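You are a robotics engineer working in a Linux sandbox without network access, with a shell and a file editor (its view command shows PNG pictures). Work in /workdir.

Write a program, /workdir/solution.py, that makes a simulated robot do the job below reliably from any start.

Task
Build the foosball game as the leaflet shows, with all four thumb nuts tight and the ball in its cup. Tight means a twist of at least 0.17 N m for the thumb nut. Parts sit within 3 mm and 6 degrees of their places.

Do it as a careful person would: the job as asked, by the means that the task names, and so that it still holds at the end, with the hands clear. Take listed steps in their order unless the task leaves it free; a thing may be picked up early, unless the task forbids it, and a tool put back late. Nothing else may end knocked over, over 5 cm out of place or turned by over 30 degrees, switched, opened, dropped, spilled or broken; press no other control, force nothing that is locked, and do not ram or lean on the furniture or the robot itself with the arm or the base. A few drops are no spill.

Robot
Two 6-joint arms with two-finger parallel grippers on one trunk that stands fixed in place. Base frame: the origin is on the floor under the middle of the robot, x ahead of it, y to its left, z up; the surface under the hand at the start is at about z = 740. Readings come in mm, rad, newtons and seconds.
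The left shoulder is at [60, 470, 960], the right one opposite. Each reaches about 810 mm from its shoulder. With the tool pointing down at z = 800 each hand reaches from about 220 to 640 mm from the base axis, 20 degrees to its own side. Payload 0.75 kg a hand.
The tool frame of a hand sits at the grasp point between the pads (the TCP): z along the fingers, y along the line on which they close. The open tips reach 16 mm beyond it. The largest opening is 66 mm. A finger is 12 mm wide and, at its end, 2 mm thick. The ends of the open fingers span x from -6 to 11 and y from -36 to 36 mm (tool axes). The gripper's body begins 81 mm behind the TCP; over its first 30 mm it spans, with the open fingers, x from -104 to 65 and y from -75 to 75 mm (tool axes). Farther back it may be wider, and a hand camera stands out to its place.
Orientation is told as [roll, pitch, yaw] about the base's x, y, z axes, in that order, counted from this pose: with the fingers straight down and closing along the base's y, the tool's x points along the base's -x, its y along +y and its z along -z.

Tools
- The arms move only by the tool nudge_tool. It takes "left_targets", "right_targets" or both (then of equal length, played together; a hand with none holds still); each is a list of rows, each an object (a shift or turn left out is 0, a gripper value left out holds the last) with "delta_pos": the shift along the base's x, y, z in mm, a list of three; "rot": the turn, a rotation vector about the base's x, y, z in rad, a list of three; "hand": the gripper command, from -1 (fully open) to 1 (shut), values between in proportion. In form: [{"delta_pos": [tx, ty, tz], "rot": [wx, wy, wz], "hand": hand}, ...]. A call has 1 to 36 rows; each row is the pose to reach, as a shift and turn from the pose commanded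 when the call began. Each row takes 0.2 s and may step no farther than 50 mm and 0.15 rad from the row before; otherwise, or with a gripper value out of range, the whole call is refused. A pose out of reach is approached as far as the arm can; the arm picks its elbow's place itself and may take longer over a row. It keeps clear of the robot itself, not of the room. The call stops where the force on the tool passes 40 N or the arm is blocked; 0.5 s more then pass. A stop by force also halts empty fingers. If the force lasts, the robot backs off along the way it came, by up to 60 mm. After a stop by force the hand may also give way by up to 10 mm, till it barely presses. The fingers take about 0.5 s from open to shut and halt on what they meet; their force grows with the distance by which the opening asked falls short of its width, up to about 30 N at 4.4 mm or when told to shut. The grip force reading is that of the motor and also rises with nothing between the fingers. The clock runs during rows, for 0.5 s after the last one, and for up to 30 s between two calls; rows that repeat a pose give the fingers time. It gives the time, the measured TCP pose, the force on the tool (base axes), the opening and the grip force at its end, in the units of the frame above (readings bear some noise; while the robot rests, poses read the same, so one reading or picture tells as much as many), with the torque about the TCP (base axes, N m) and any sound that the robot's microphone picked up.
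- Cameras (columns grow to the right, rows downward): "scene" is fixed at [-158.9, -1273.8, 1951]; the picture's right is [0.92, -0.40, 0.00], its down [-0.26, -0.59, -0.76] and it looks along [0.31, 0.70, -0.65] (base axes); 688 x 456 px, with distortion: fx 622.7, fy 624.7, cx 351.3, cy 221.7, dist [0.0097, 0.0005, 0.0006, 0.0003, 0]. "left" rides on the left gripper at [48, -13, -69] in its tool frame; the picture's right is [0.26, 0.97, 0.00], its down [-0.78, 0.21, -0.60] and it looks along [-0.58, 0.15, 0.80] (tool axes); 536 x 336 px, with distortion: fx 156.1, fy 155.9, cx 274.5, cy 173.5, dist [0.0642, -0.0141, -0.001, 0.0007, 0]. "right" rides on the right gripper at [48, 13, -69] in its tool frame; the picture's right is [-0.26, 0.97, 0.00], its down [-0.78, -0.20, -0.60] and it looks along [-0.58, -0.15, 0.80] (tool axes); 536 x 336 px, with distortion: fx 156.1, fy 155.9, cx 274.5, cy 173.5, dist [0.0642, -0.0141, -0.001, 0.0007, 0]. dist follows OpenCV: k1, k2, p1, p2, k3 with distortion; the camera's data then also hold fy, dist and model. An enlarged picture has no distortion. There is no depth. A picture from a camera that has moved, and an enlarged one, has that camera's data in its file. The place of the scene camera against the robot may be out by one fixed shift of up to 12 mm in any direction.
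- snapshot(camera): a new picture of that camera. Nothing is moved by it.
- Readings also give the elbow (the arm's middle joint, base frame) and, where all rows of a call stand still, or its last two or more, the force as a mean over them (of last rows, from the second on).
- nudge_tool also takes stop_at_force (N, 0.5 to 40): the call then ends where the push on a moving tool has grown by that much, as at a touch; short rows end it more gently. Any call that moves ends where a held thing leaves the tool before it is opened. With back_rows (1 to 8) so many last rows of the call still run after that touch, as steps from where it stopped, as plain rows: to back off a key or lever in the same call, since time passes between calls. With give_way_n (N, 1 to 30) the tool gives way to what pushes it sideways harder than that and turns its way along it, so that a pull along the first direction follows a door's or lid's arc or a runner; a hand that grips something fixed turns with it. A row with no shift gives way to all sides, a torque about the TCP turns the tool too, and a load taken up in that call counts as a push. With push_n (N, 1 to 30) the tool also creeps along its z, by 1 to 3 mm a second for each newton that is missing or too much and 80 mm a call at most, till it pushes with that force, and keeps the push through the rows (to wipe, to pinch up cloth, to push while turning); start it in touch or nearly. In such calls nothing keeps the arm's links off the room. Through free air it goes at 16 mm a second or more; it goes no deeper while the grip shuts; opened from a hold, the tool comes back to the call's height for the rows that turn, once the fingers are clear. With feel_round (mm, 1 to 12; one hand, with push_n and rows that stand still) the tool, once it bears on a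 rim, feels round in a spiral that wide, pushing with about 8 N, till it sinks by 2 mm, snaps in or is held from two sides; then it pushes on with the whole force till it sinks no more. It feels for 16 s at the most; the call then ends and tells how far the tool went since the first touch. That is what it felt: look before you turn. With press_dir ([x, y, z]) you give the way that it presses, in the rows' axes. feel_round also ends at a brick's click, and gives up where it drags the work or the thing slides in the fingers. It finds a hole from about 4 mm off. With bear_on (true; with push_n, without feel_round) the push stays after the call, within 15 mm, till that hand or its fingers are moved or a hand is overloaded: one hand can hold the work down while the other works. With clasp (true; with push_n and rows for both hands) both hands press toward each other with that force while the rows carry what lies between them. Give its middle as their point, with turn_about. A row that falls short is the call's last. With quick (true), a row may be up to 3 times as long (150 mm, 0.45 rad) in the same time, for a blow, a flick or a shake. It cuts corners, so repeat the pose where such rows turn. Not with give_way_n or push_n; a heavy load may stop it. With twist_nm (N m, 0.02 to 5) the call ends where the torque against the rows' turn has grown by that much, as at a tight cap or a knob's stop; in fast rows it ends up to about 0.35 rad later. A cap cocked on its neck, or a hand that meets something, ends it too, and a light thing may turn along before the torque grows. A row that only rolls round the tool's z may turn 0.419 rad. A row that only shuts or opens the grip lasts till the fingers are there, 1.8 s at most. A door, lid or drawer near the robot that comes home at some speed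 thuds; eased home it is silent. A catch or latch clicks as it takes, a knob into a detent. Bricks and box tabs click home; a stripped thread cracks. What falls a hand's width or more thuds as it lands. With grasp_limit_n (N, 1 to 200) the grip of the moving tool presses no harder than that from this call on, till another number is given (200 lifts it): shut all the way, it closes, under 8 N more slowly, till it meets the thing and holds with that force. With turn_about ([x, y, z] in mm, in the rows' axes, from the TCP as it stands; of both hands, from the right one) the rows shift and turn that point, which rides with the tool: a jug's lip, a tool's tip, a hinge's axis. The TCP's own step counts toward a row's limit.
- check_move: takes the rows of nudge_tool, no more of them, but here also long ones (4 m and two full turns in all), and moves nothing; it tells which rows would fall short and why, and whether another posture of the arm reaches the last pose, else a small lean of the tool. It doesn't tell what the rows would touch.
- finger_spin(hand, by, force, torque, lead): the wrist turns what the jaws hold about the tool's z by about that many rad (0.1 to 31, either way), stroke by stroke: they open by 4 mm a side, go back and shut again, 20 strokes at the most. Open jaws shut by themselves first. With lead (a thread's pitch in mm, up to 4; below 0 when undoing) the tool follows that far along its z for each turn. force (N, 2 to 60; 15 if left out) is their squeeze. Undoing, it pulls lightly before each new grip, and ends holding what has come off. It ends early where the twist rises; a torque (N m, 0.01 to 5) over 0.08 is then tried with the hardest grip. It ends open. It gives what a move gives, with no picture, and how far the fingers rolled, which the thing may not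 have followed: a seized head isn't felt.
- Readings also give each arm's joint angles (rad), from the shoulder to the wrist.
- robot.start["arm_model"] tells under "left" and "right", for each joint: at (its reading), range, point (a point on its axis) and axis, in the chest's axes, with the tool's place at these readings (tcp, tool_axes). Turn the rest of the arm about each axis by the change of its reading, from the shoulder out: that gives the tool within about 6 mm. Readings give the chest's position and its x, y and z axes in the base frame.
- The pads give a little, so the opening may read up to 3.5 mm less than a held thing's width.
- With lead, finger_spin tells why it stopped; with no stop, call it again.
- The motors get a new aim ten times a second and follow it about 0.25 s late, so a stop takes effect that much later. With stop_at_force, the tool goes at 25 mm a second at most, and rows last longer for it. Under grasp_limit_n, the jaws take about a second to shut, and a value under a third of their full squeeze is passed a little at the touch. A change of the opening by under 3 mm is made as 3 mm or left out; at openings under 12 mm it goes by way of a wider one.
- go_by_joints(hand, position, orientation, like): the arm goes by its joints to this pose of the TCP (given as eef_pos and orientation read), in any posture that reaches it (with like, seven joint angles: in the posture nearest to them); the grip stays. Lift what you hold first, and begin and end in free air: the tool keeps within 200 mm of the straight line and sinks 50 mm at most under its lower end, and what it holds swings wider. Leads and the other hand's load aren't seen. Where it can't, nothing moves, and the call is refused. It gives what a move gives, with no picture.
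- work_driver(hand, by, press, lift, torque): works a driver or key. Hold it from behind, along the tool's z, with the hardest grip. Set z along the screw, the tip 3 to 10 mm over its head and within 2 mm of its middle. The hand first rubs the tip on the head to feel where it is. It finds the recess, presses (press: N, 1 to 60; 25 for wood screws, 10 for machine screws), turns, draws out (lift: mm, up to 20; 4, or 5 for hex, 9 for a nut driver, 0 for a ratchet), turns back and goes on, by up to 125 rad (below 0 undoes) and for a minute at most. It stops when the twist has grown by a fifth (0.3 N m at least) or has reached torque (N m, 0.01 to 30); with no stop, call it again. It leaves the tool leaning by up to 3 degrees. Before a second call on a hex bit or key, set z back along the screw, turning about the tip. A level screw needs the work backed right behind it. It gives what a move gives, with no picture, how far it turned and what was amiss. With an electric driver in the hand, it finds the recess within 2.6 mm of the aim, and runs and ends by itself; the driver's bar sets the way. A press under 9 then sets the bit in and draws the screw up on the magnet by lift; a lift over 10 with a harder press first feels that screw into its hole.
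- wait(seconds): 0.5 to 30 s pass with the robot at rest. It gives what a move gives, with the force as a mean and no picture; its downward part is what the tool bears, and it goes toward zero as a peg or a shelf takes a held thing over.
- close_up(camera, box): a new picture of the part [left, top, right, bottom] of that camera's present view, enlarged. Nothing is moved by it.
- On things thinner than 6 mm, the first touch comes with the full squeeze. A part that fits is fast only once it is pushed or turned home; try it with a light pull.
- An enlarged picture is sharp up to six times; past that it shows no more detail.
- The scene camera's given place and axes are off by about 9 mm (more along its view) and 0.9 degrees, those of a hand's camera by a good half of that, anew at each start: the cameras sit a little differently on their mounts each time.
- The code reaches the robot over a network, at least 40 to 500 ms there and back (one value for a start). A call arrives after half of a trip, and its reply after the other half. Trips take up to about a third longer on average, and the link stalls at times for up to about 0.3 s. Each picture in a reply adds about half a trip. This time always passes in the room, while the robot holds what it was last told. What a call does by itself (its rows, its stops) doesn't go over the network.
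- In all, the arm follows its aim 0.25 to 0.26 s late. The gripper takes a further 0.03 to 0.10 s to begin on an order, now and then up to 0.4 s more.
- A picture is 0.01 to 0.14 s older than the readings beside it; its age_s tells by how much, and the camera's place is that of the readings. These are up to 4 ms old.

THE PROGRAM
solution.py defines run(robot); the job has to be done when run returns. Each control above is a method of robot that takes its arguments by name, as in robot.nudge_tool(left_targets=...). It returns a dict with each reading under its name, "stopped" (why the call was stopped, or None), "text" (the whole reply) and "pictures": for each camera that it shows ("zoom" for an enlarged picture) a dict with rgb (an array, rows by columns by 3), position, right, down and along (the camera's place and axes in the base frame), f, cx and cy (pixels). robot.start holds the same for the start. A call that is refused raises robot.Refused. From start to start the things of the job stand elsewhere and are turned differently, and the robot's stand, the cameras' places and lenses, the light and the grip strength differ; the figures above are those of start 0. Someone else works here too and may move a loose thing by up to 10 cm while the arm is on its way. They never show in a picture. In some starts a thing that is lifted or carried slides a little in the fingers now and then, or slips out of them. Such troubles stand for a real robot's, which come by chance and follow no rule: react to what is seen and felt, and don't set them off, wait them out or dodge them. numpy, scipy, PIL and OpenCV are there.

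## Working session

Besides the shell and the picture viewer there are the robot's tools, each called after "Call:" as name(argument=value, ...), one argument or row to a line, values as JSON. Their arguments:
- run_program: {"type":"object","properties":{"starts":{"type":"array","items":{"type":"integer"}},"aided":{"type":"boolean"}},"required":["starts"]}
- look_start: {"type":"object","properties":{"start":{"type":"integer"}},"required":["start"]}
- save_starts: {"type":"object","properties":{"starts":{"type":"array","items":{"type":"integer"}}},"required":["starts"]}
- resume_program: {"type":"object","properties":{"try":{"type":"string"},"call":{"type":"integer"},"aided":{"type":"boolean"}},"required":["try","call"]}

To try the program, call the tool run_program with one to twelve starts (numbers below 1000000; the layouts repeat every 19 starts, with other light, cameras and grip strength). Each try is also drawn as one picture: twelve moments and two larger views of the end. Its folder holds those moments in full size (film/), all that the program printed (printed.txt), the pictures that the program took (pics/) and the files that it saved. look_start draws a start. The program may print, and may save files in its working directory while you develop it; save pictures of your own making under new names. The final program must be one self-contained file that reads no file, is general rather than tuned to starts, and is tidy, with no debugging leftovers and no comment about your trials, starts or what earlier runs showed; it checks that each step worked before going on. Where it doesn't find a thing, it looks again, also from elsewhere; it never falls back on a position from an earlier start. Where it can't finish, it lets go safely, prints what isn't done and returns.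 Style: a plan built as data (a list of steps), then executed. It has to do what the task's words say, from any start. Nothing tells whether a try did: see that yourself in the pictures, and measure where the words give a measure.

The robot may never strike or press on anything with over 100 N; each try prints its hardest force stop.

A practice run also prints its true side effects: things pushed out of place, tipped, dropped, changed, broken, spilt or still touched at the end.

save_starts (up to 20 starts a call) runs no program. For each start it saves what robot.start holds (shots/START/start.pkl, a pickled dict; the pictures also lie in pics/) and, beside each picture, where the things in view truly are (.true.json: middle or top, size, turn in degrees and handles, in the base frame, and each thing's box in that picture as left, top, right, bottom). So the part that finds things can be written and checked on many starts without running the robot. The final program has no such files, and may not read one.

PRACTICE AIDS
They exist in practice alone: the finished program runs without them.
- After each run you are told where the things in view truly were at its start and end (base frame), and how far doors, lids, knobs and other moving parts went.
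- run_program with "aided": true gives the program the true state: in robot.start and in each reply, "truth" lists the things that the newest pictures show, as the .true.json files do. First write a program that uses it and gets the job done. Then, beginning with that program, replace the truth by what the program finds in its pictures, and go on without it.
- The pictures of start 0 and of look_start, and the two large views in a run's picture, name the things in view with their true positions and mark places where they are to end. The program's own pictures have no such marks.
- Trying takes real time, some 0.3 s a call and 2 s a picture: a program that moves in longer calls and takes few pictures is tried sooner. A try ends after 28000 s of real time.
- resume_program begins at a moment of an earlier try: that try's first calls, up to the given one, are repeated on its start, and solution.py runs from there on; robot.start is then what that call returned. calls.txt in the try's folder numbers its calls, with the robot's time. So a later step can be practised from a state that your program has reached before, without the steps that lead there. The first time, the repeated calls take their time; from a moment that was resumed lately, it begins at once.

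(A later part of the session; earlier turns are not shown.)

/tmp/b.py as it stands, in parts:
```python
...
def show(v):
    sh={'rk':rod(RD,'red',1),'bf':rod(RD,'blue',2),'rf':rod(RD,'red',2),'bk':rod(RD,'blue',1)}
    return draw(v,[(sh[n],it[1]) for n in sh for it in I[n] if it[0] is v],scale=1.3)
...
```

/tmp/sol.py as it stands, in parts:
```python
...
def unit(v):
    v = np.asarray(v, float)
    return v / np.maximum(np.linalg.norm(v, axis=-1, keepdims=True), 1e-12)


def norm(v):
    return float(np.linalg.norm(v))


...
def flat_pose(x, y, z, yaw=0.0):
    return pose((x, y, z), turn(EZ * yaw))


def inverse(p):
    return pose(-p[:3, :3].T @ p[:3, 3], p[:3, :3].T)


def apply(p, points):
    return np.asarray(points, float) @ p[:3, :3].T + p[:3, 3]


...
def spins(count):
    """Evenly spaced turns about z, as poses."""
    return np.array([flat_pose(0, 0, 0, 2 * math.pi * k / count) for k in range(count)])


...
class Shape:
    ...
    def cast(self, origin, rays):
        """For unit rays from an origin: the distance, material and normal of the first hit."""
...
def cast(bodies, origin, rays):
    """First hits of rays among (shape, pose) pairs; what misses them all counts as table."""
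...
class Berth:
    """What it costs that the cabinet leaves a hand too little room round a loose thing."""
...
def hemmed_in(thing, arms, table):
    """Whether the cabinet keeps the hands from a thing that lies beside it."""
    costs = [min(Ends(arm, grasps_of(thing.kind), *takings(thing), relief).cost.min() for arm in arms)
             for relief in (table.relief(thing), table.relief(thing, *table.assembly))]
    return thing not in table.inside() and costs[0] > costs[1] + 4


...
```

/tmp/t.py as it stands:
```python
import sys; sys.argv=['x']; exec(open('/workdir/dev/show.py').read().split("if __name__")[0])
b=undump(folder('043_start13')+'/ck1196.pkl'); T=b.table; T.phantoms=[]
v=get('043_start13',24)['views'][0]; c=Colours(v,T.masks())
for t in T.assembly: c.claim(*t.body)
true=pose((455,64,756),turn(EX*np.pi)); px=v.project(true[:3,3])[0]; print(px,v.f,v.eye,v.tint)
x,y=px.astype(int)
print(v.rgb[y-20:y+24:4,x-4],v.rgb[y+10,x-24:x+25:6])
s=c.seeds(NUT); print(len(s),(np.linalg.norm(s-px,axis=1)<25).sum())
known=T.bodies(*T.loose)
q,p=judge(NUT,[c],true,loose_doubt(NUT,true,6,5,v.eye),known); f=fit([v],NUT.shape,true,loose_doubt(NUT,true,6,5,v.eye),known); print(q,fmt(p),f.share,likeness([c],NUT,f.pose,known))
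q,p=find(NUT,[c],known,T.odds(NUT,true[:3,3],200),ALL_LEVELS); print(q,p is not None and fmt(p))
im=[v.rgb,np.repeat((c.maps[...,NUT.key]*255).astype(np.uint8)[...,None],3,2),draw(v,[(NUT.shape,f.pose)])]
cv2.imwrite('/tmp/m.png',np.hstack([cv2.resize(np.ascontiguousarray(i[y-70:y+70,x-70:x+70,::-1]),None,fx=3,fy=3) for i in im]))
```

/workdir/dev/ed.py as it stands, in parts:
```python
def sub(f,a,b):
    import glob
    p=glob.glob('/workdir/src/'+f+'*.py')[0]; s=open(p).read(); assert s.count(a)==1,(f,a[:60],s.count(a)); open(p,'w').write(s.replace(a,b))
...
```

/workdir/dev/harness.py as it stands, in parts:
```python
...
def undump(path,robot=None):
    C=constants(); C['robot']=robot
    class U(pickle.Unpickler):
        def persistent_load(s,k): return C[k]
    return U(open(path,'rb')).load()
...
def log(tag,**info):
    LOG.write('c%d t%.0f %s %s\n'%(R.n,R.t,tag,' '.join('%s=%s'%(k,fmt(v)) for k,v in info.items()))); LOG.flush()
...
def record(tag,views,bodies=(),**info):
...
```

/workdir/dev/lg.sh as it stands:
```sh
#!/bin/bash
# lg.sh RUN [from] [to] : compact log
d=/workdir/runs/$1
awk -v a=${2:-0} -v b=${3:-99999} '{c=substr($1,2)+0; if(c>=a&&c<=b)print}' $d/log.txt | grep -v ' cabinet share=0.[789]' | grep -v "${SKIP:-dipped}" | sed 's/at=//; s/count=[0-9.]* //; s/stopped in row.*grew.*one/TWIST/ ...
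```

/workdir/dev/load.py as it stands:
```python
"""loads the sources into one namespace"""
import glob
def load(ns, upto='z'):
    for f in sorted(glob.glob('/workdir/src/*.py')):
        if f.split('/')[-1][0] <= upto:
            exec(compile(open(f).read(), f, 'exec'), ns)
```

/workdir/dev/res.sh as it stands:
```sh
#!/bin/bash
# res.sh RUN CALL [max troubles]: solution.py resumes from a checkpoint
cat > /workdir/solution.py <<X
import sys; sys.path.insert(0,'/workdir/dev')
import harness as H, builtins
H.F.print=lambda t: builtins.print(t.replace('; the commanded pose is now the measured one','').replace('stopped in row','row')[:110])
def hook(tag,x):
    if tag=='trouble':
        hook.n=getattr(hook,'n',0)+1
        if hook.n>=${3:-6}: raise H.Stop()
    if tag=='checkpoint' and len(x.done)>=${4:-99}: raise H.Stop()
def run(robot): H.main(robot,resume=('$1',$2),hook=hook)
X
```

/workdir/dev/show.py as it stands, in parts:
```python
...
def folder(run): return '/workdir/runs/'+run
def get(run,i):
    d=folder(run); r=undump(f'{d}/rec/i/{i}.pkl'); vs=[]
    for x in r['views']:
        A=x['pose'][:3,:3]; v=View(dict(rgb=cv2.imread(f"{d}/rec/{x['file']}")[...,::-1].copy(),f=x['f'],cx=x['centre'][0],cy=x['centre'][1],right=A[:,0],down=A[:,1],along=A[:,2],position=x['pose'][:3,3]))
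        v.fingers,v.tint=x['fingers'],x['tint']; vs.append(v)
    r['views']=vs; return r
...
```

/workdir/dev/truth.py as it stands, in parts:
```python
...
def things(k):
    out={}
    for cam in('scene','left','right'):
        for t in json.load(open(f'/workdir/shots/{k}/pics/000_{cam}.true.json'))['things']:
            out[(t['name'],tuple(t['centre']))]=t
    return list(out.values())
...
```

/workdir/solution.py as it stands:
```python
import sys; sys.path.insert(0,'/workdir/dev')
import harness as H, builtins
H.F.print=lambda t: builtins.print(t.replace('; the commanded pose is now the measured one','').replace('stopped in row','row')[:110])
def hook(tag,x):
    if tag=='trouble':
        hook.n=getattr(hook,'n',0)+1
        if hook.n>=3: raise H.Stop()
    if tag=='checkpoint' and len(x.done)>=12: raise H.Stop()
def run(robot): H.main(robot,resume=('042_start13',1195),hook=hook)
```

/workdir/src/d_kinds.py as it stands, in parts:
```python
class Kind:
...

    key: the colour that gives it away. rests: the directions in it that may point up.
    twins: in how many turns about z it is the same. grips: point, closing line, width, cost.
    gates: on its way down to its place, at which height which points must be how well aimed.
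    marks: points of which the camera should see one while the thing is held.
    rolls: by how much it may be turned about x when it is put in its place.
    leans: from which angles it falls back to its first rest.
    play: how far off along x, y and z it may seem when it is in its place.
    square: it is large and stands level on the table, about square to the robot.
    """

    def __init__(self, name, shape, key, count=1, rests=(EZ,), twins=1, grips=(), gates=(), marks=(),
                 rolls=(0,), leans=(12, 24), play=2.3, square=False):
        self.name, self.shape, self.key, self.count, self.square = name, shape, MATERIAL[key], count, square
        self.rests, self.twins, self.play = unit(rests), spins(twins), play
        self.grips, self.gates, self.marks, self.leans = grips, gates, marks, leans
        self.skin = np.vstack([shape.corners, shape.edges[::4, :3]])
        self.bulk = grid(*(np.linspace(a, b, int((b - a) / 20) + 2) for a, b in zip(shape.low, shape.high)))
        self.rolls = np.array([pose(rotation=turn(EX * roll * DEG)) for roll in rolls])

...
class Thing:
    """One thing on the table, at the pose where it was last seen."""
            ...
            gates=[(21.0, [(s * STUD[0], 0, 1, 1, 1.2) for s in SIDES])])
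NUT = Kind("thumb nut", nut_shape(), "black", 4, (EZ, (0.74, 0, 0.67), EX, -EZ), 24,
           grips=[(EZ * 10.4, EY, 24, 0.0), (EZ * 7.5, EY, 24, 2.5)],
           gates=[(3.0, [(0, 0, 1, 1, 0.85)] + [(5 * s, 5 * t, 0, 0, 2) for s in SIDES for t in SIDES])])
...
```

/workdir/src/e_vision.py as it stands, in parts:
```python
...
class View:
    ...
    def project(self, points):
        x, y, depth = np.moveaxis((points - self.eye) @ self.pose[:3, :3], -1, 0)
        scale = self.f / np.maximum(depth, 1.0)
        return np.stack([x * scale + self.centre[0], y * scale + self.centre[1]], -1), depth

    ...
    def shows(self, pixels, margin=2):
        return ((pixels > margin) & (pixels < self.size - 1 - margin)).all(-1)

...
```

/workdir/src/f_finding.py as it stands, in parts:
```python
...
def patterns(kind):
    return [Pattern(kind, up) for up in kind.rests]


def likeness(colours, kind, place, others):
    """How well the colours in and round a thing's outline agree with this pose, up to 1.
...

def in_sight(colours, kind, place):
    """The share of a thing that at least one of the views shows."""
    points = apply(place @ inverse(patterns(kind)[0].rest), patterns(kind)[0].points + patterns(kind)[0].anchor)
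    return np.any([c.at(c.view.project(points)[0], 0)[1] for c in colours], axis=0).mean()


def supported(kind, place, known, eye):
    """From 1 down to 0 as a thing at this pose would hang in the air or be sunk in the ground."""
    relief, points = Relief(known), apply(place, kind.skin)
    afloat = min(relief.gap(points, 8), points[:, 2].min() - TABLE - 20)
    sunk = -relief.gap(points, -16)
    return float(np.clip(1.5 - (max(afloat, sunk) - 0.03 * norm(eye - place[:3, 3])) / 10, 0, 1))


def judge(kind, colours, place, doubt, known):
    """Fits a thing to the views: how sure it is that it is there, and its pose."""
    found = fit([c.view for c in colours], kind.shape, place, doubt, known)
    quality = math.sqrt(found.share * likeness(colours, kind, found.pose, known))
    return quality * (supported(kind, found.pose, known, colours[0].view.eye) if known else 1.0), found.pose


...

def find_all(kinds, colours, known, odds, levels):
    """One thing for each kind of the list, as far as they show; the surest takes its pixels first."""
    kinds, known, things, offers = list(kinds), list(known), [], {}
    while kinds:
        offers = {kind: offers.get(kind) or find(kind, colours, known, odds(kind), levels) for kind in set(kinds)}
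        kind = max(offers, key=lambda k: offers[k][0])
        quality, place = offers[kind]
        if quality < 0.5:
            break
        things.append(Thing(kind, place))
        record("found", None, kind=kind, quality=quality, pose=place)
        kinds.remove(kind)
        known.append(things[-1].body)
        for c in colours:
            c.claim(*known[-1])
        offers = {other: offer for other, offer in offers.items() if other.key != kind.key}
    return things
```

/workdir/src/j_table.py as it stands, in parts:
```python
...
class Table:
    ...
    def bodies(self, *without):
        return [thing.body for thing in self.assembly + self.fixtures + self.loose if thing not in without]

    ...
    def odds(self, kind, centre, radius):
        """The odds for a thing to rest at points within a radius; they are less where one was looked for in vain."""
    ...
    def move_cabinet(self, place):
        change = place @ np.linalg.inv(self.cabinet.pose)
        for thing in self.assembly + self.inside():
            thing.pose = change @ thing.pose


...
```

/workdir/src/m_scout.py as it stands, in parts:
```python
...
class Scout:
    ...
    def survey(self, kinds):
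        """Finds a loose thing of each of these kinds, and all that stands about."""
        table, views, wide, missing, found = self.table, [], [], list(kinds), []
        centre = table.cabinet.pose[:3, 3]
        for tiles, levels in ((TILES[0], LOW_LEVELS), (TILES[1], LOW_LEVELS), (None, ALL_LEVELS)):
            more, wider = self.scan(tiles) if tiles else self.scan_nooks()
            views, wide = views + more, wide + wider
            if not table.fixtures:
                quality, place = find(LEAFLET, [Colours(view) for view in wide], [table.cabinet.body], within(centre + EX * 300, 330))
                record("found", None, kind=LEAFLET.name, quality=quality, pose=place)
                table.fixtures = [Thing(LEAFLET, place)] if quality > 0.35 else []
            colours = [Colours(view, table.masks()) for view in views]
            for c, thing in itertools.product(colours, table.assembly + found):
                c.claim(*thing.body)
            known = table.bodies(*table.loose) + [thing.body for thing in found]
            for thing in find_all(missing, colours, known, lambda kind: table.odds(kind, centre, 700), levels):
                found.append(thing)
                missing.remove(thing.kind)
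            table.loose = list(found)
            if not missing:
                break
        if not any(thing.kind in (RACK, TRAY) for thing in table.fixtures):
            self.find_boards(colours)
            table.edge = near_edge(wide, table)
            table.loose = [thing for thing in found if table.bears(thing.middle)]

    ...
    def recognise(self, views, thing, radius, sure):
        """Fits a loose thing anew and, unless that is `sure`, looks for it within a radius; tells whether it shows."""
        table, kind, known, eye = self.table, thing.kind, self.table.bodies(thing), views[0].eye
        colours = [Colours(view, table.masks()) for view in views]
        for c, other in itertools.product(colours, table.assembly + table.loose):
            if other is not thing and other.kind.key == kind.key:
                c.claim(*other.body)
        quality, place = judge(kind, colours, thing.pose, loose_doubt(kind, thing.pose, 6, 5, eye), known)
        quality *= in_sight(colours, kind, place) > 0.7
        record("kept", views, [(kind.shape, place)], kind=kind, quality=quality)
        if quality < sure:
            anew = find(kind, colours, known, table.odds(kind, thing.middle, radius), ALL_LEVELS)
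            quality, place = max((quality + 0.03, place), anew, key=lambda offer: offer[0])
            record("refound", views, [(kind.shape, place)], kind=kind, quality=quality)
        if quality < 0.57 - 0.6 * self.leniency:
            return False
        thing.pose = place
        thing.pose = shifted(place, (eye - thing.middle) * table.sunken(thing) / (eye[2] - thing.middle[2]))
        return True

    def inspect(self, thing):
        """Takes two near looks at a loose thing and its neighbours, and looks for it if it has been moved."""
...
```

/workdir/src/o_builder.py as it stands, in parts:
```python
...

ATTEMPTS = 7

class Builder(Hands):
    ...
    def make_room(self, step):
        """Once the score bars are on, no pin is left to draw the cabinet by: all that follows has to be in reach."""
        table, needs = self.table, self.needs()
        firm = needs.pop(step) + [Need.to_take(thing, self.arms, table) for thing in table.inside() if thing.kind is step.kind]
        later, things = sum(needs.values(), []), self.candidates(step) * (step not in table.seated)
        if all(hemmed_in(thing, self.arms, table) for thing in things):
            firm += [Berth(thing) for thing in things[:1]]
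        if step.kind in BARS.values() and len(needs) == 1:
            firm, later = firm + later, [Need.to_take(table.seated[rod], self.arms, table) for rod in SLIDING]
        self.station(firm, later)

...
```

```bash
cd /workdir; cat dev/ed.py; python3 - <<'E'
exec(open('/workdir/dev/ed.py').read())
sub('f_','''def in_sight(colours, kind, place):
    """The share of a thing that at least one of the views shows."""
    points = apply(place @ inverse(patterns(kind)[0].rest), patterns(kind)[0].points + patterns(kind)[0].anchor)
    return np.any([c.at(c.view.project(points)[0], 0)[1] for c in colours], axis=0).mean()
''','''def in_sight(colours, kind, place):
    """The share of a thing that at least one of the views shows."""
    points = apply(place @ inverse(patterns(kind)[0].rest), patterns(kind)[0].points + patterns(kind)[0].anchor)
    return np.any([c.at(c.view.project(points)[0], 0)[1] for c in colours], axis=0).mean()


def uncovered(views, kind, place, known):
    """From 1 down to 0 as the known bodies would hide most of a thing from each of the views."""
    points = apply(place, kind.skin[::len(kind.skin) // 60 + 1])
    shares = [(cast(known, view.eye, unit(points - view.eye))[0] > np.linalg.norm(points - view.eye, axis=1) - 8).mean() for view in views]
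    return min(1.0, max(shares) / 0.6)
''')
sub('f_','''    found = fit([c.view for c in colours], kind.shape, place, doubt, known)
    quality = math.sqrt(found.share * likeness(colours, kind, found.pose, known))
    return quality * (supported(kind, found.pose, known, colours[0].view.eye) if known else 1.0), found.pose
''','''    views = [c.view for c in colours]
    found = fit(views, kind.shape, place, doubt, known)
    quality = math.sqrt(found.share * likeness(colours, kind, found.pose, known))
    if known and not kind.square:
        quality *= uncovered(views, kind, found.pose, known)
    return quality * (supported(kind, found.pose, known, views[0].eye) if known else 1.0), found.pose
''')
sub('f_','''def find_all(kinds, colours, known, odds, levels):
    """One thing for each kind of the list, as far as they show; the surest takes its pixels first."""''','''def find_all(kinds, colours, known, odds, levels, choosy):
    """One thing for each kind of the list, as far as they show; the surest takes its pixels first.

    Unless it is `choosy`, a doubtful match will do.
    """''')
sub('f_','''        kind = max(offers, key=lambda k: offers[k][0])
        quality, place = offers[kind]
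        if quality < 0.5:
            break
''','''        good = [kind for kind in offers if offers[kind][0] >= (kind.sure if choosy else 0.5)]
        if not good:
            break
        kind = max(good, key=lambda k: offers[k][0])
        quality, place = offers[kind]
''')
sub('f_','''        quality, place = offers[kind]
        things.append(Thing(kind, place))
        record("found", None, kind=kind, quality=quality, pose=place)''','''        things.append(Thing(kind, offers[kind][1]))
        record("found", None, kind=kind, quality=offers[kind][0], pose=offers[kind][1])''')
sub('m_','lambda kind: table.odds(kind, centre, 700), levels):','lambda kind: table.odds(kind, centre, 700), levels, bool(tiles)):')
sub('m_','if quality < 0.57 - 0.6 * self.leniency:','if quality < kind.sure - 0.6 * self.leniency:')
sub('d_','''    square: it is large and stands level on the table, about square to the robot.
''','''    square: it is large and stands level on the table, about square to the robot.
    sure: how well a find has to match to be believed; shadows mimic what is small and black.
''')
sub('d_','play=2.3, square=False):','play=2.3, square=False, sure=0.57):')
sub('d_','self.rests, self.twins, self.play = unit(rests), spins(twins), play','self.rests, self.twins, self.play, self.sure = unit(rests), spins(twins), play, sure')
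sub('d_','''-EZ), 24,
''','''-EZ), 24, sure=0.68,
''')
sub('o_','''        if all(hemmed_in(thing, self.arms, table) for thing in things):
            firm += [Berth(thing) for thing in things[:1]]
''','''        if things and all(hemmed_in(thing, self.arms, table) for thing in things):
            self.inspect(things[0])
            firm.append(Berth(things[0]))
''')
sub('o_','ATTEMPTS = 7','ATTEMPTS = 9')
E
cat dev/show.py | head -40; grep -n "found\|kept\|refound\|trouble" runs/044_start13/log.txt | cut -c1-170 | head -50
```

```text
def sub(f,a,b):
    import glob
    p=glob.glob('/workdir/src/'+f+'*.py')[0]; s=open(p).read(); assert s.count(a)==1,(f,a[:60],s.count(a)); open(p,'w').write(s.replace(a,b))
def between(f,a,b,new):
    import glob
    p=glob.glob('/workdir/src/'+f+'*.py')[0]; s=open(p).read(); assert s.count(a)==1,(f,a,s.count(a)); i=s.index(a); j=s.index(b,i+1) if b else len(s); open(p,'w').write(s[:i]+new+s[j:])
"""show.py RUN ids [scale]: draws recorded fits"""
import sys,glob; sys.path.insert(0,'/workdir/dev')
from harness import *
globals().update({k:v for k,v in F.__dict__.items() if not k.startswith('__')})
exec(open('/workdir/dev/draw.py').read())
def folder(run): return '/workdir/runs/'+run
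def get(run,i):
    d=folder(run); r=undump(f'{d}/rec/i/{i}.pkl'); vs=[]
    for x in r['views']:
        A=x['pose'][:3,:3]; v=View(dict(rgb=cv2.imread(f"{d}/rec/{x['file']}")[...,::-1].copy(),f=x['f'],cx=x['centre'][0],cy=x['centre'][1],right=A[:,0],down=A[:,1],along=A[:,2],position=x['pose'][:3,3]))
        v.fingers,v.tint=x['fingers'],x['tint']; vs.append(v)
    r['views']=vs; return r
if __name__=='__main__':
    ims=[];labels=[]
    for a in sys.argv[2].split(','):
        run=sys.argv[1]
        if ':' in a: run,a=a.split(':')
        only=a.endswith('n'); plain=a.endswith('p'); a=a.rstrip('np')
        for i in range(int(a.split('-')[0]),int(a.split('-')[-1])+1):
            r=get(run,i)
            for v in r['views'][:1 if only else 9]:
                ims.append(draw(v,[] if plain else r['bodies'])); labels.append('%d %s '%(i,r['tag'])+' '.join(fmt(x) for x in r['info'].values()))
    sc=float(sys.argv[3]) if len(sys.argv)>3 else 0.75
    mont(ims,cols=max(1,min(len(ims),int(1650/536/sc))),scale=sc,labels=labels)
11:c1217 t2084 found kind=blue score bar quality=0.82 pose=(564.9,-410.2,749.2|88 t5)
12:c1217 t2084 found kind=ball quality=0.80 pose=(409.4,-496.5,747.9|-8 t0)
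13:c1217 t2084 found kind=red score bar quality=0.78 pose=(519.4,-408.4,748.0|-91 t6)
24:c1242 t2135 found kind=thumb nut quality=0.53 pose=(571.8,-676.7,768.3|82 t86)
35:c1248 t2159 #19 kept kind=thumb nut quality=0.000 at=(579.1,-666.3,752.5|83 t81)
36:c1248 t2159 #20 refound kind=thumb nut quality=0.10 at=(607.7,-722.6,780.3|97 t80)
37:c1252 t2164 #21 kept kind=thumb nut quality=0.001 at=(573.3,-672.0,756.5|83 t85)
38:c1252 t2164 #22 refound kind=thumb nut quality=0.16 at=(695.2,-723.1,737.1|-9 t19)
39:c1252 t2164 trouble text=the thumb nut is not where it was
49:c1278 t2209 found kind=blue score bar quality=0.80 pose=(566.4,-410.3,747.7|88 t4)
50:c1278 t2209 found kind=red score bar quality=0.78 pose=(518.7,-408.5,747.8|-90 t4)
51:c1278 t2209 found kind=ball quality=0.75 pose=(409.5,-496.6,747.6|-7 t0)
52:c1278 t2209 found kind=thumb nut quality=0.56 pose=(377.0,-167.6,759.4|106 t48)
79:c1304 t2257 #36 kept kind=thumb nut quality=0.036 at=(380.5,-167.1,784.0|106 t49)
80:c1304 t2257 #37 refound kind=thumb nut quality=0.66 at=(405.4,-218.2,768.5|20 t82)
81:c1304 t2257 trouble text=no hand can bring a thumb nut to its seat
188:c1418 t2436 #55 kept kind=thumb nut quality=0.000 at=(405.4,-218.2,768.5|20 t82)
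189:c1418 t2436 #56 refound kind=thumb nut quality=0.030 at=(405.4,-218.2,768.5|20 t82)
190:c1423 t2450 #57 kept kind=thumb nut quality=0.001 at=(404.2,-218.6,765.5|25 t85)
191:c1423 t2450 #58 refound kind=thumb nut quality=0.52 at=(525.2,-119.4,778.2|-165 t43)
192:c1423 t2450 trouble text=the thumb nut is not where it was
```

```bash
cd /workdir; cat > /tmp/t2.py <<'E'
import sys; sys.argv=['x']; exec(open('/workdir/dev/show.py').read().split("if __name__")[0])
import re,collections
res=collections.defaultdict(list)
for run in ['042_start3','042_start5','042_start7','042_start27']:
    cks=sorted(int(x.split('ck')[-1][:-4]) for x in glob.glob(folder(run)+'/ck*'))
    for l in open(folder(run)+'/log.txt'):
        m=re.match(r'c(\d+) t\d+ #(\d+) kept kind=(.*) quality=([\d.]+)',l)
        if not m or float(m[4])<0.5: continue
        ck=max(c for c in cks if c<=int(m[1])); T=undump(folder(run)+'/ck%d.pkl'%ck).table
        r=get(run,int(m[2])); kind=[k for k in PARTS if k.name==m[3]][0]; place=r['bodies'][0][1]
        me=min([t for t in T.loose if t.kind is kind] or [None],key=lambda t:0 if t is None else norm((t.pose-place)[:3,3]))
        known=T.bodies(me)
        points=apply(place,kind.skin[::len(kind.skin)//60+1])
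        s=max((cast(known,v.eye,unit(points-v.eye))[0]>np.linalg.norm(points-v.eye,axis=1)-8).mean() for v in r['views'])
        res[m[3]].append((round(s,2),float(m[4])))
for k,v in res.items(): print(k,len(v),'vis',sorted(x[0] for x in v)[:5],'q',sorted(x[1] for x in v)[:6])
T=undump(folder('044_start13')+'/ck1196.pkl').table
for i in (37,58):
    r=get('044_start13',i); print(i,uncovered(r['views'],NUT,r['bodies'][0][1],[t.body for t in T.assembly]))
E
python3 /tmp/t2.py; python3 /tmp/t.py | tail -2
```

```text
goal 11 vis [np.float64(1.0), np.float64(1.0), np.float64(1.0), np.float64(1.0), np.float64(1.0)] q [0.76, 0.81, 0.85, 0.85, 0.86, 0.87]
red keeper rod 4 vis [np.float64(1.0), np.float64(1.0), np.float64(1.0), np.float64(1.0)] q [0.71, 0.73, 0.74, 0.74]
blue forward rod 8 vis [np.float64(1.0), np.float64(1.0), np.float64(1.0), np.float64(1.0), np.float64(1.0)] q [0.67, 0.68, 0.71, 0.72, 0.73, 0.73]
red forward rod 7 vis [np.float64(1.0), np.float64(1.0), np.float64(1.0), np.float64(1.0), np.float64(1.0)] q [0.64, 0.66, 0.69, 0.69, 0.7, 0.71]
blue keeper rod 11 vis [np.float64(0.98), np.float64(1.0), np.float64(1.0), np.float64(1.0), np.float64(1.0)] q [0.67, 0.71, 0.73, 0.75, 0.75, 0.76]
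rail 12 vis [np.float64(0.98), np.float64(1.0), np.float64(1.0), np.float64(1.0), np.float64(1.0)] q [0.77, 0.79, 0.82, 0.84, 0.89, 0.9]
thumb nut 28 vis [np.float64(0.94), np.float64(0.94), np.float64(0.96), np.float64(1.0), np.float64(1.0)] q [0.56, 0.61, 0.73, 0.79, 0.84, 0.84]
blue score bar 4 vis [np.float64(1.0), np.float64(1.0), np.float64(1.0), np.float64(1.0)] q [0.71, 0.73, 0.74, 0.82]
ball 9 vis [np.float64(0.97), np.float64(0.97), np.float64(0.97), np.float64(1.0), np.float64(1.0)] q [0.63, 0.65, 0.79, 0.79, 0.79, 0.79]
red score bar 6 vis [np.float64(0.98), np.float64(1.0), np.float64(1.0), np.float64(1.0), np.float64(1.0)] q [0.7, 0.71, 0.78, 0.78, 0.8, 0.81]
37 1.0
58 0.03333333333333333
0.72065716153364 (448.7,59.4,744.0|-0 t6) 0.7600214426899342 0.7088958400041593
0.722147641876516 (450.1,60.6,746.6|-69 t6)
```

```bash
cd /workdir; grep -h -A1 "kept kind=thumb nut quality=0.[4-7]" runs/04[12]_start*/log.txt | cut -c1-130 | grep -v '^--' | head -50; sed -n 53,80p runs/044_start13/log.txt | cut -c1-150
```

```text
c1281 t1809 #305 kept kind=thumb nut quality=0.78 at=(631.6,-497.6,752.4|7 t89)
c1281 t1809 #306 refound kind=thumb nut quality=0.81 at=(631.6,-497.6,752.4|7 t89)
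c1306 t1874 #310 kept kind=thumb nut quality=0.56 at=(560.4,-529.6,742.0|-164 t40)
c1306 t1874 #311 refound kind=thumb nut quality=0.96 at=(567.0,-529.4,740.5|-54 t9)
c1114 t1481 #309 kept kind=thumb nut quality=0.44 at=(304.7,154.7,837.9|-11 t37)
c1114 t1481 #310 refound kind=thumb nut quality=0.61 at=(317.8,135.2,794.6|173 t36)
c160 t282 #53 kept kind=thumb nut quality=0.79 at=(317.3,-498.1,741.9|136 t15)
c162 t286 #54 goal share=0.73 count=193.10 at=(394.7,-483.1,747.3|134 t0)
c521 t836 #150 kept kind=thumb nut quality=0.55 at=(264.2,-244.3,744.8|163 t87)
c521 t836 #151 refound kind=thumb nut quality=0.59 at=(264.8,-246.9,743.8|-27 t28)
c754 t1170 #206 kept kind=thumb nut quality=0.42 at=(266.7,-246.0,740.4|-26 t27)
c754 t1170 #207 refound kind=thumb nut quality=0.78 at=(268.8,-245.9,750.3|3 t84)
c781 t1243 #211 kept kind=thumb nut quality=0.53 at=(264.5,-296.2,739.9|-49 t48)
c781 t1243 #212 refound kind=thumb nut quality=0.93 at=(259.3,-290.2,737.8|6 t1)
c672 t1193 #189 kept kind=thumb nut quality=0.61 at=(341.0,-371.9,750.0|-153 t55)
c672 t1193 #190 refound kind=thumb nut quality=0.87 at=(350.5,-370.3,747.2|-10 t2)
c1182 t1648 #344 kept kind=thumb nut quality=0.64 at=(626.8,-518.3,750.9|-150 t86)
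c1182 t1648 #345 refound kind=thumb nut quality=0.80 at=(630.2,-499.1,751.1|143 t88)
c934 t1337 #244 kept kind=thumb nut quality=0.79 at=(328.6,-452.5,740.2|178 t6)
c934 t1337 #245 refound kind=thumb nut quality=0.83 at=(328.8,-453.5,740.1|-176 t3)
c132 t257 #43 kept kind=thumb nut quality=0.56 at=(406.5,-248.4,750.3|147 t39)
c132 t257 #44 refound kind=thumb nut quality=0.85 at=(412.8,-250.0,748.0|78 t10)
c1207 t1832 #313 kept kind=thumb nut quality=0.73 at=(411.5,-337.7,751.6|45 t90)
c1207 t1832 #314 refound kind=thumb nut quality=0.80 at=(411.6,-337.3,752.1|-131 t88)
c1232 t1903 #318 kept kind=thumb nut quality=0.61 at=(314.4,-95.4,742.6|-86 t51)
c1232 t1903 #319 refound kind=thumb nut quality=0.93 at=(311.9,-87.5,738.4|1 t1)
c1278 t2209 series total=58.27 series=[[6, 270, 2]]
c1282 t2225 #32 cabinet share=0.70 count=253.50 at=(368.9,-32.6,740.1|-78 t0)
c1285 t2231 dipped miss=[ 0.12 -0.31  0.1   1.48  0.67 -0.08] joints=[-0.02  0.08 -0.12 -0.16 -0.27 -0.03] side=[1, 1, 1, 1, -1, 1] bias=[ 0.05 -0.29 
c1285 t2231 close in miss=[-0.35 -1.69  0.08]
c1287 t2234 pin opening=4.90
c1288 t2235 hauled miss=[ 0.56 -0.07  0.11  0.44  5.08  0.22] strain=[-1.43  0.    0.    0.    0.    0.  ] opening=4.90
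c1289 t2236 hauled miss=[ 0.55 -0.08 -0.12  1.38  1.06  0.31] strain=[-1.56 -0.15  0.28 -0.2   0.07  0.03] opening=4.90
c1290 t2238 hauled miss=[ 0.06 -0.25  0.11  0.37  1.96  0.09] strain=[-1.47 -0.15  0.31 -0.39  0.24  0.18] opening=4.90
c1291 t2239 hauled miss=[ 0.18  0.08 -0.02  0.01  1.65 -0.02] strain=[-1.58 -0.2   0.4  -0.32  0.29  0.08] opening=4.90
c1291 t2239 pull pin=6 shift=[ -0. -30.   0.] gone=[  0.01 -28.35  -0.02] opening=4.90 to=(367.8,-60.9,740.0|-77 t0)
c1292 t2239 #33 cabinet share=0.57 count=80.04 at=(368.0,-60.3,740.0|-77 t0)
c1292 t2239 series total=40.72 series=[[6, 330, 1]]
c1293 t2242 hauled miss=[-0.02  0.43 -0.15 -3.57  0.25  0.19] strain=[-1.78  0.    0.    0.    0.    0.  ] opening=4.90
c1294 t2243 hauled miss=[ 0.27  0.23 -0.58  1.18 -0.13  0.4 ] strain=[-1.89  0.1  -0.15 -0.15 -0.1  -0.08] opening=4.90
c1294 t2243 pull pin=6 shift=[12.99 -7.5   0.  ] gone=[14.17 -7.63  0.18] opening=4.90 to=(375.0,-67.6,740.0|-74 t0)
c1295 t2243 #34 cabinet share=0.60 count=81.04 at=(374.8,-67.5,740.0|-74 t0)
c1295 t2243 series total=39.29 series=[]
c1300 t2252 #35 cabinet share=0.89 count=151.90 at=(375.2,-68.1,738.9|-74 t0)
c1300 t2252 reviewed kind=goal share=0.89 count=87.40 shows=True
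c1300 t2252 reviewed kind=goal share=0.72 count=55.40 shows=True
c1300 t2252 reviewed kind=red keeper rod share=0.74 count=77.62 shows=True
c1300 t2252 reviewed kind=red forward rod share=0.68 count=78.36 shows=True
c1300 t2252 reviewed kind=blue forward rod share=0.78 count=113.24 shows=True
c1300 t2252 reviewed kind=blue keeper rod share=0.75 count=65.02 shows=True
c1300 t2252 reviewed kind=rail share=0.73 count=154.00 shows=True
c1300 t2252 reviewed kind=rail share=0.80 count=109.80 shows=True
c1304 t2257 #36 kept kind=thumb nut quality=0.036 at=(380.5,-167.1,784.0|106 t49)
c1304 t2257 #37 refound kind=thumb nut quality=0.66 at=(405.4,-218.2,768.5|20 t82)
```

```bash
cd /workdir; cat > /tmp/t2.py <<'E'
import sys; sys.argv=['x']; exec(open('/workdir/dev/show.py').read().split("if __name__")[0])
T=undump(folder('044_start13')+'/ck1196.pkl').table; T.move_cabinet(flat_pose(375.2,-68.1,740,-74*DEG))
r=get('044_start13',37); print(uncovered(r['views'],NUT,r['bodies'][0][1],[t.body for t in T.assembly]))
E
python3 /tmp/t2.py; grep -n "def undump" -A14 dev/harness.py; grep -n "resume" -B1 -A8 dev/harness.py | head -50; dev/res.sh 042_start13 1195 4 12
```

```text
0.33333333333333337
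33:def undump(path,robot=None):
34-    C=constants(); C['robot']=robot
35-    class U(pickle.Unpickler):
36-        def persistent_load(s,k): return C[k]
37-    return U(open(path,'rb')).load()
38-def fmt(v):
39-    if isinstance(v,np.ndarray) and v.shape==(4,4): return '(%.1f,%.1f,%.1f|%.0f t%.0f)'%(*v[:3,3],np.degrees(np.arctan2(v[1,0],v[0,0])),np.degrees(np.arccos(min(1,abs(v[2,2])))))
40-    if isinstance(v,np.ndarray) and v.shape==(6,): return str(v/([F.DEG]*3+[1]*3))
41-    if isinstance(v,(float,np.floating)): return '%.3f'%v if abs(v)<0.1 else '%.2f'%v
42-    if isinstance(v,(complex,np.complexfloating)): return '(%.0f,%.0f)'%(v.real,v.imag)
43-    if isinstance(v,F.Kind): return v.name
44-    return str(v)
45-def log(tag,**info):
46-    LOG.write('c%d t%.0f %s %s\n'%(R.n,R.t,tag,' '.join('%s=%s'%(k,fmt(v)) for k,v in info.items()))); LOG.flush()
47-AIDED=[False]
1:"""dev runner: loads src as a module, logs record() calls, saves checkpoints, resumes from them"""
2-import sys,types,pickle,os,time,glob,io,traceback
3-sys.path.insert(0,'/workdir/dev')
4-from load import load
5-F=types.ModuleType('foos'); sys.modules['foos']=F; load(F.__dict__)
6-import numpy as np, cv2
7-np.set_printoptions(linewidth=250,suppress=True,precision=2)
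8-def constants():
9-    C={}
--
79-F.record=record
80:def main(robot,resume=None,hook=None,body=None):
81:    """resume=(run folder, call)"""
82-    global R,LOG,HOOK
83:    os.makedirs('rec/i',exist_ok=True); LOG=open('log.txt','w'); HOOK=hook; R=Robot(robot,resume[1] if resume else 0)
84-    AIDED[0]='truth' in robot.start; b=None
85-    try:
86:        if resume:
87:            b=undump('/workdir/runs/%s/ck%d.pkl'%resume,R); b.prepare=lambda: b.__dict__.pop('prepare')
88-            b.table.__dict__.setdefault('phantoms',[])
89-        else: b=F.Builder(R)
90-        if body: body(b)
91-        else:
92-            b.build(); print('left:',[s.title for s in b.waiting])
93-    except Stop: print('stopped')
94-    except Exception: print(traceback.format_exc()[-900:])
95-    if b is not None: judge(b,True); print('done',len(b.done))
```

Call:
resume_program(
  try="042_start13",
  call=1195,
  aided=true,
)

```text
start 13: the program ran to its end; ended at 2721 s after 280 calls; force stops 0; side effects: none; picture: runs/045_start13/film.png
truly, at the start (base frame, mm): foosball cabinet middle [466.0, -43.0, 791.0], turned -172.0 degrees; red keeper rod middle [403.0, 372.0, 787.0], turned -77.0 degrees; blue forward rod middle [460.0, 331.0, 787.0], turned 103.0 degrees; red forward rod middle [427.0, 269.0, 787.0], turned -77.0 degrees; blue keeper rod middle [484.0, 228.0, 787.0], turned 103.0 degrees; side rail middle [481.0, -279.0, 762.0], turned -3.0 degrees; goal middle [454.0, -375.0, 773.0], turned -93.0 degrees; red score bar middle [516.0, -411.0, 760.0], turned -3.0 degrees; side rail middle [479.0, -323.0, 762.0], turned -3.0 degrees; goal middle [460.0, -434.0, 773.0], turned 2.0 degrees; blue score bar middle [562.0, -414.0, 760.0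], turned -3.0 degrees; yellow ball middle [408.0, -499.0, 749.0], turned 95.0 degrees; thumb nut middle [348.0, -372.0, 756.0], turned -93.0 degrees; thumb nut middle [342.0, -469.0, 756.0], turned -58.0 degrees; thumb nut middle [393.0, -374.0, 756.0], turned -93.0 degrees; thumb nut middle [406.0, -441.0, 756.0], turned 77.0 degrees
truly, at the end (base frame, mm): foosball cabinet middle [355.0, -37.0, 791.0], turned -78.0 degrees; red keeper rod middle [326.0, 62.0, 803.0], turned -78.0 degrees; blue forward rod middle [384.0, 2.0, 803.0], turned 102.0 degrees; red forward rod middle [356.0, -75.0, 803.0], turned -78.0 degrees; blue keeper rod middle [414.0, -134.0, 803.0], turned 102.0 degrees; side rail middle [445.0, -18.0, 828.0], turned 102.0 degrees; goal middle [337.0, 113.0, 789.0], turned 102.0 degrees; red score bar middle [517.0, -412.0, 760.0], turned -2.0 degrees; side rail middle [292.0, -50.0, 828.0], turned 102.0 degrees; goal middle [400.0, -183.0, 789.0], turned -78.0 degrees; blue score bar middle [563.0, -414.0, 760.0], turned -2.0 degrees; yellow ball middle [408.0, -499.0, 749.0], turned 95.0 degrees; thumb nut middle [306.0, -119.0, 842.0], turned 69.0 degrees; thumb nut middle [455.0, 64.0, 748.0], turned -137.0 degrees; thumb nut middle [277.0, 17.0, 842.0], turned -79.0 degrees; thumb nut middle [460.0, -87.0, 842.0], turned -152.0 degrees
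nut at the red end, plain side: no hand can bring a thumb nut to its seat
nut at the red end, plain side: no hand can bring a thumb nut to its seat
nut at the red end, plain side: no hand can bring a thumb nut to its seat
nut at the red end, plain side: no hand can bring a thumb nut to its seat
stopped
off: red keeper rod [2, 3, 0] t9; red forward rod [2, 4, 0] t9; blue forward rod [3, -1, 0] t9; blue keeper rod [2, 0, 0] t9
done 11
calls 1475 t 2719 cpu 138
```

```bash
cd /workdir; SKIP='dipped|hauled|reviewed|tile|nook' W=150 dev/lg.sh 045_start13 | head -90
```

```text
c1196 t0 TRUTH off=red keeper rod [2, 3, 0] t9; red forward rod [2, 4, 0] t9; blue forward rod [3, -1, 0] t9; blue keeper rod [2, 0, 0] t9
c1196 t0 CHECKPOINT done=11 cpu=0
c1198 t2051 #0 tile 
c1201 t2054 #1 tile 
c1204 t2062 #2 tile 
c1206 t2068 #3 tile 
c1209 t2076 #4 tile 
c1212 t2079 #5 tile 
c1215 t2082 #6 tile 
c1217 t2085 #7 tile 
c1217 t2085 found ball q=0.83 pose=(409.6,-496.4,747.8|-7 t0)
c1217 t2085 found blue score bar q=0.82 pose=(565.0,-410.0,749.2|88 t5)
c1217 t2085 found red score bar q=0.78 pose=(519.8,-408.2,747.2|-91 t5)
c1219 t2097 #8 tile 
c1222 t2100 #9 tile 
c1225 t2104 #10 tile 
c1227 t2107 #11 tile 
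c1229 t2111 #12 tile 
c1232 t2120 #13 tile 
c1235 t2124 #14 tile 
c1238 t2127 #15 tile 
c1240 t2131 #16 tile 
c1242 t2137 #17 tile 
c1244 t2150 #18 nook 
c1246 t2155 #19 nook 
c1248 t2159 #20 nook 
c1250 t2162 #21 nook 
c1252 t2166 #22 nook 
c1254 t2172 #23 nook 
c1257 t2182 #24 nook 
c1259 t2188 #25 nook 
c1259 t2188 series total=15.19 series=[]
c1261 t2208 reviewed goal s=0.88 shows=True
c1261 t2208 reviewed goal s=0.92 shows=True
c1261 t2208 reviewed red keeper rod s=0.80 shows=True
c1261 t2208 reviewed red forward rod s=0.80 shows=True
c1261 t2208 reviewed blue forward rod s=0.74 shows=True
c1261 t2208 reviewed blue keeper rod s=0.75 shows=True
c1261 t2208 reviewed rail s=0.85 shows=True
c1261 t2208 reviewed rail s=0.85 shows=True
c1261 t2208 trouble text=no hand can bring a thumb nut to its seat
c1268 t2220 #28 tile 
c1271 t2222 #29 tile 
c1274 t2226 #30 tile 
c1276 t2229 #31 tile 
c1279 t2236 #32 tile 
c1282 t2240 #33 tile 
c1285 t2242 #34 tile 
c1287 t2249 #35 tile 
c1287 t2249 found blue score bar q=0.82 pose=(566.2,-409.9,747.9|88 t4)
c1287 t2249 found red score bar q=0.79 pose=(519.7,-408.0,747.1|89 t4)
c1287 t2249 found ball q=0.77 pose=(409.8,-496.4,747.0|-7 t0)
c1289 t2261 #36 tile 
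c1292 t2265 #37 tile 
c1295 t2269 #38 tile 
c1297 t2272 #39 tile 
c1299 t2279 #40 tile 
c1302 t2286 #41 tile 
c1305 t2290 #42 tile 
c1308 t2294 #43 tile 
c1310 t2297 #44 tile 
c1312 t2303 #45 tile 
c1315 t2318 #46 nook 
c1317 t2325 #47 nook 
c1319 t2330 #48 nook 
c1321 t2333 #49 nook 
c1323 t2338 #50 nook 
c1325 t2344 #51 nook 
c1328 t2354 #52 nook 
c1330 t2360 #53 nook 
c1330 t2360 series total=25.03 series=[]
c1332 t2378 reviewed goal s=0.92 shows=True
c1332 t2378 reviewed goal s=0.92 shows=True
c1332 t2378 reviewed red keeper rod s=0.79 shows=True
c1332 t2378 reviewed red forward rod s=0.78 shows=True
c1332 t2378 reviewed blue forward rod s=0.77 shows=True
c1332 t2378 reviewed blue keeper rod s=0.76 shows=True
c1332 t2378 reviewed rail s=0.83 shows=True
c1332 t2378 reviewed rail s=0.84 shows=True
c1332 t2378 trouble text=no hand can bring a thumb nut to its seat
c1339 t2390 #56 tile 
c1342 t2393 #57 tile 
c1345 t2396 #58 tile 
c1347 t2399 #59 tile 
c1350 t2407 #60 tile 
c1353 t2410 #61 tile 
c1356 t2413 #62 tile 
c1358 t2419 #63 tile 
c1358 t2419 found blue score bar q=0.78 pose=(566.0,-409.7,748.2|-92 t5)
c1358 t2419 found ball q=0.77 pose=(409.5,-496.2,747.4|-7 t0)
```

```bash
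cd /workdir; cat src/k_legs.py
```

```text
# ---------------------------------------------------------------- choosing grasps

STEEP, STEEPEST, STEEPEST_RIGHTING = 37 * DEG, 46 * DEG, 56 * DEG
RELAY_COST = 3.0


class Grasps:
    """Tool poses in a thing's frame, with the width between the fingers and a cost for each."""

    def __init__(self, tools, widths, costs):
        self.tools, self.widths, self.costs = np.array(tools), np.array(widths, float), np.array(costs, float)


@functools.lru_cache(maxsize=None)
def grasps_of(kind):
    """All ways to hold a kind. It costs extra where the camera misses its marks, or can't tell a nut's tilt."""
    rows = []
    for (point, line, width, cost), side, angle in itertools.product(kind.grips, SIDES, range(0, 360, 9)):
        upright = -unit(EZ - line * line[2]) if abs(line[2]) < 0.999 else EY
        fingers = turn(line * angle * DEG) @ upright
        rotation = np.column_stack([np.cross(side * line, fingers), side * line, fingers])
        if (kind.rests @ fingers).min() > -math.cos(STEEPEST_RIGHTING):
            continue
        for beyond, extra in ((8.0, 0.0), (4.5, 0.3)):
            tool = pose(point - rotation @ (PAD - EZ * beyond), rotation)
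            points = apply(tool, np.vstack([opened(width + 3), BODY_POINTS]))
            if kind.shape.clearance(points, 2).min() > 0.5:
                x, _, z = (apply(inverse(tool), np.reshape(kind.marks, (-1, 3))) - CAMERA).T
                unseen = len(x) and not ((x < 0.08 * z) & (x > -0.45 * z)).any()
                head_on = np.interp(unit(apply(tool, CAMERA) - point)[2], np.cos([26 * DEG, 12 * DEG]), (0, 3)) * (kind is NUT)
                rows.append((tool, width, cost + extra + 1.5 * unseen + head_on))
    return Grasps(*zip(*rows))


class Ends:
    """For each grasp, the best of some poses of a thing: its cost, the pose, and the opening to use there.

    `margin` is the reach to spare that is wanted, as the thing may come to sit askew in the fingers.
    """

    def __init__(self, arm, grasps, poses, costs, relief, wanted=True, steepest=STEEPEST, margin=1.0):
        upright = -np.einsum("pk,gk->pg", poses[:, 2, :3], grasps.tools[:, :3, 2])
        place, grasp = np.nonzero((upright > math.cos(steepest)) & wanted)
        tools = poses[place] @ grasps.tools[grasp]
        cost = np.broadcast_to(costs, len(poses))[place] + 0.8 * (np.arccos(upright[place, grasp].clip(0, 1)) / (25 * DEG)) ** 2
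        if arm:
            room = np.minimum(arm.room(tools), arm.room(pose(EZ * 30) @ tools) + 3)
            cost = cost + np.interp(room, (0, margin, margin + 14), (1 + 0.3 * margin, 1, 0))
            cost[(room < 0) | cramped(tools)] = np.inf
        keep = np.isfinite(cost)
        place, grasp, tools, cost = place[keep], grasp[keep], tools[keep], cost[keep]
        openings = np.minimum(grasps.widths[grasp] + [[11.0], [5.0]], OPEN)
        near = np.array([snags(relief, tools, openings[0]), snags(relief, tools, openings[1]) + 0.7])
        cost, opening = cost + near.min(0), np.choose(near.argmin(0), openings)
        self.all = grasp, tools, cost
        order = np.argsort(-cost)
        self.cost, self.opening = np.full(len(grasps.tools), np.inf), np.zeros(len(grasps.tools))
        self.pose = np.zeros_like(grasps.tools)
        self.cost[grasp[order]], self.opening[grasp[order]], self.pose[grasp[order]] = cost[order], opening[order], poses[place[order]]

    @property
    def possible(self):
        return np.isfinite(self.cost)


class Leg:
    """One arm takes a thing with one grasp and puts it down: in its seat if `last`, else on the way."""

    def __init__(self, arm, thing, pick, drop, last, extra=0.0):
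        grasps = grasps_of(thing.kind)
        costs = grasps.costs + pick.cost + drop.cost
        k = costs.argmin()
        self.arm, self.thing, self.last, self.cost = arm, thing, last, costs[k] + extra
        self.grasp, self.width, self.openings = grasps.tools[k], grasps.widths[k], (pick.opening[k], drop.opening[k])
        self.start, self.taking, self.end = thing.pose, inverse(thing.pose) @ pick.pose[k], drop.pose[k]

    @property
    def tool(self):
        """Where the hand has to be to take the thing as it lies now."""
        return self.thing.pose @ self.taking @ self.grasp


def takings(thing):
    """The poses that a thing may have once the fingers are shut on it, and their costs.

    Fingers that come a little askew to its flat sides turn it square to them.
    """
    kind = thing.kind
    middle, cants = pose(kind.grips[0][0] * EZ), (0, -9, 9, -16, 16) if len(kind.rolls) == 1 and len(kind.twins) < 3 else (0,)
    poses = np.array([thing.pose @ middle @ pose(rotation=turn(EX * cant * DEG)) @ inverse(middle) for cant in cants])
    return (poses[:, None] @ kind.twins).reshape(-1, 4, 4), np.repeat(0.25 * np.abs(cants), len(kind.twins))


def seatings(kind, place):
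    """The poses in which a thing may go into its seat, and their costs."""
    poses = (place @ kind.twins[:, None] @ kind.rolls).reshape(-1, 4, 4)
    return poses, 6 * (1 - poses[:, 2, 2])


@functools.lru_cache(maxsize=None)
def footprint(kind, rest):
    """Points under a resting thing: where it needs support, and where it needs room."""
    corners = apply(kind.resting(kind.rests[rest]), kind.shape.corners)[:, :2]
    low, high = corners.min(0), corners.max(0)
    middle, half = (low + high) / 2, (high - low) / 2
    return [np.pad(grid(*(np.linspace(m - h, m + h, int(h / 3) + 2) for m, h in zip(middle, size))), ((0, 0), (0, 1)))
            for size in (0.75 * half, half + 4)]


def spots(kind, rest, relief, cabinet, preference, count):
    """Level places with room for a thing, the most preferred first, as poses of the support and costs."""
    places = grid(np.arange(200, 720, 7.0), np.arange(-560, 561, 7.0))
    chance = np.random.default_rng(0)
    places = places[np.argsort(preference(places) + chance.uniform(0, 45, len(places)))[:6000]]
    frames = levelled(cabinet) @ np.vstack([spins(24), spins(4), spins(4), spins(4)])[chance.integers(36, size=len(places))]
    frames[:, :2, 3] = places
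    support, room = (carried(frames, points) for points in footprint(kind, rest))
    level, around = relief.under(support), relief.under(room, 2)
    frames[:, 2, 3] = level.max(1)
    good = (np.ptp(level, axis=1) < 1.5) & (around.max(1) < level.max(1) + 1.5) & (around.min(1) > TABLE - 5)
    good &= np.isin(np.rint((level.max(1) - TABLE) / 10), (0, 1, 3, 9))
    narrow = np.ptp(around, axis=1) > 3
    perches = [(cabinet @ step.seat @ pose(EZ * RAIL_HEIGHT), 4.0) for step in PLAN if step.kind is RAIL and kind in BARS.values()]
    perches = [perch for perch in perches if abs(relief.gap(apply(perch[0], footprint(kind, 0)[0]))) < 1.5 and not rest]
    return perches + list(zip(frames[good], 2.5 * narrow[good]))[:count]


def leanings(kind, rest, righting):
    """Poses in which a thing may be let go so that it comes to this rest, and their costs."""
    poses, costs = [kind.resting(kind.rests[rest])], [0.0]
    axes = (EX,) if kind.shape.slender else (EX, EY)
    for side, axis, angle, rise in itertools.product(SIDES, axes, kind.leans * righting, (0, 9)):
        poses.append(shifted(kind.resting(turn(side * axis * angle * DEG) @ kind.rests[rest]), EZ * rise))
        costs.append(1.5 * angle / min(kind.leans) + 0.15 * rise)
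    return (kind.twins[:, None] @ np.array(poses)).reshape(-1, 4, 4), np.tile(costs, len(kind.twins))


def plan_leg(arms, table, thing, step, margin, avoid=(), relays=True):
    """The cheapest next leg that brings a thing to a step's seat, or nearer to it; or None.

    Grasps like those in `avoid` have failed before.
    """
    kind, grasps, relief, cabinet = thing.kind, grasps_of(thing.kind), table.relief(thing), table.cabinet.pose
    righting = bool(thing.pose[2, 2] < 0.8)
    steepest = STEEPEST_RIGHTING if righting else STEEPEST
    picks = {arm: Ends(arm, grasps, *takings(thing), relief, steepest=steepest) for arm in arms}
    for pick, failed in itertools.product(picks.values(), avoid):
        pick.cost += 2.0 * (np.abs(pick.pose @ grasps.tools - failed)[:, :3] < (0.3, 0.3, 0.3, 8)).all((1, 2))
    drops = {arm: Ends(arm, grasps, *seatings(kind, cabinet @ step.release), relief, margin=margin) for arm in arms}
    legs = [Leg(arm, thing, picks[arm], drops[arm], True) for arm in arms]
    pairs = itertools.product((a for a in arms if picks[a].possible.any()), (a for a in arms if drops[a].possible.any()))
    for (first, second), rest in itertools.product(pairs, range(len(kind.rests))):
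        if not relays or min(leg.cost for leg in legs) < RELAY_COST + 1.5:
            break
        lifted_out = rest > 0 and rest == kind.settled(thing.pose)[0] and thing in table.inside()
        if rest and kind.rests[rest][2] < thing.pose[2, 2] + 0.5 and not lifted_out:
            continue

        def preference(places):
            stretch = sum(np.maximum(np.linalg.norm(places - arm.link.shoulder[:2], axis=1) - 530, 0) for arm in (first, second))
            return stretch + 0.1 * np.linalg.norm(places - thing.middle[:2], axis=1)

        poses, costs = leanings(kind, rest, righting)
        places = [(spot, narrow) for spot, narrow in spots(kind, rest, relief, cabinet, preference, 700)
                  if not righting or spot[2, 3] < TABLE + 12]
        for count, (spot, narrow) in enumerate(places[:100 if righting else None]):
            if count > 20 and min(leg.cost for leg in legs) < RELAY_COST + 0.03 * count:
                break
            drop = Ends(first, grasps, spot @ poses, costs, relief, picks[first].possible, steepest, 8.0)
            if drop.cost.min() < GRAZE + 3 * righting:
                there = Thing(kind, spot @ kind.resting(kind.rests[rest]))
                again = Ends(second, grasps, *takings(there), relief, drops[second].possible)
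                onward = min(Leg(second, there, again, drops[second], True).cost, 10 + 3 * rest if righting else np.inf)
                legs.append(Leg(first, thing, picks[first], drop, False, RELAY_COST + narrow + onward))
    best = min(legs, key=lambda leg: leg.cost)
    return best if np.isfinite(best.cost) else None
```

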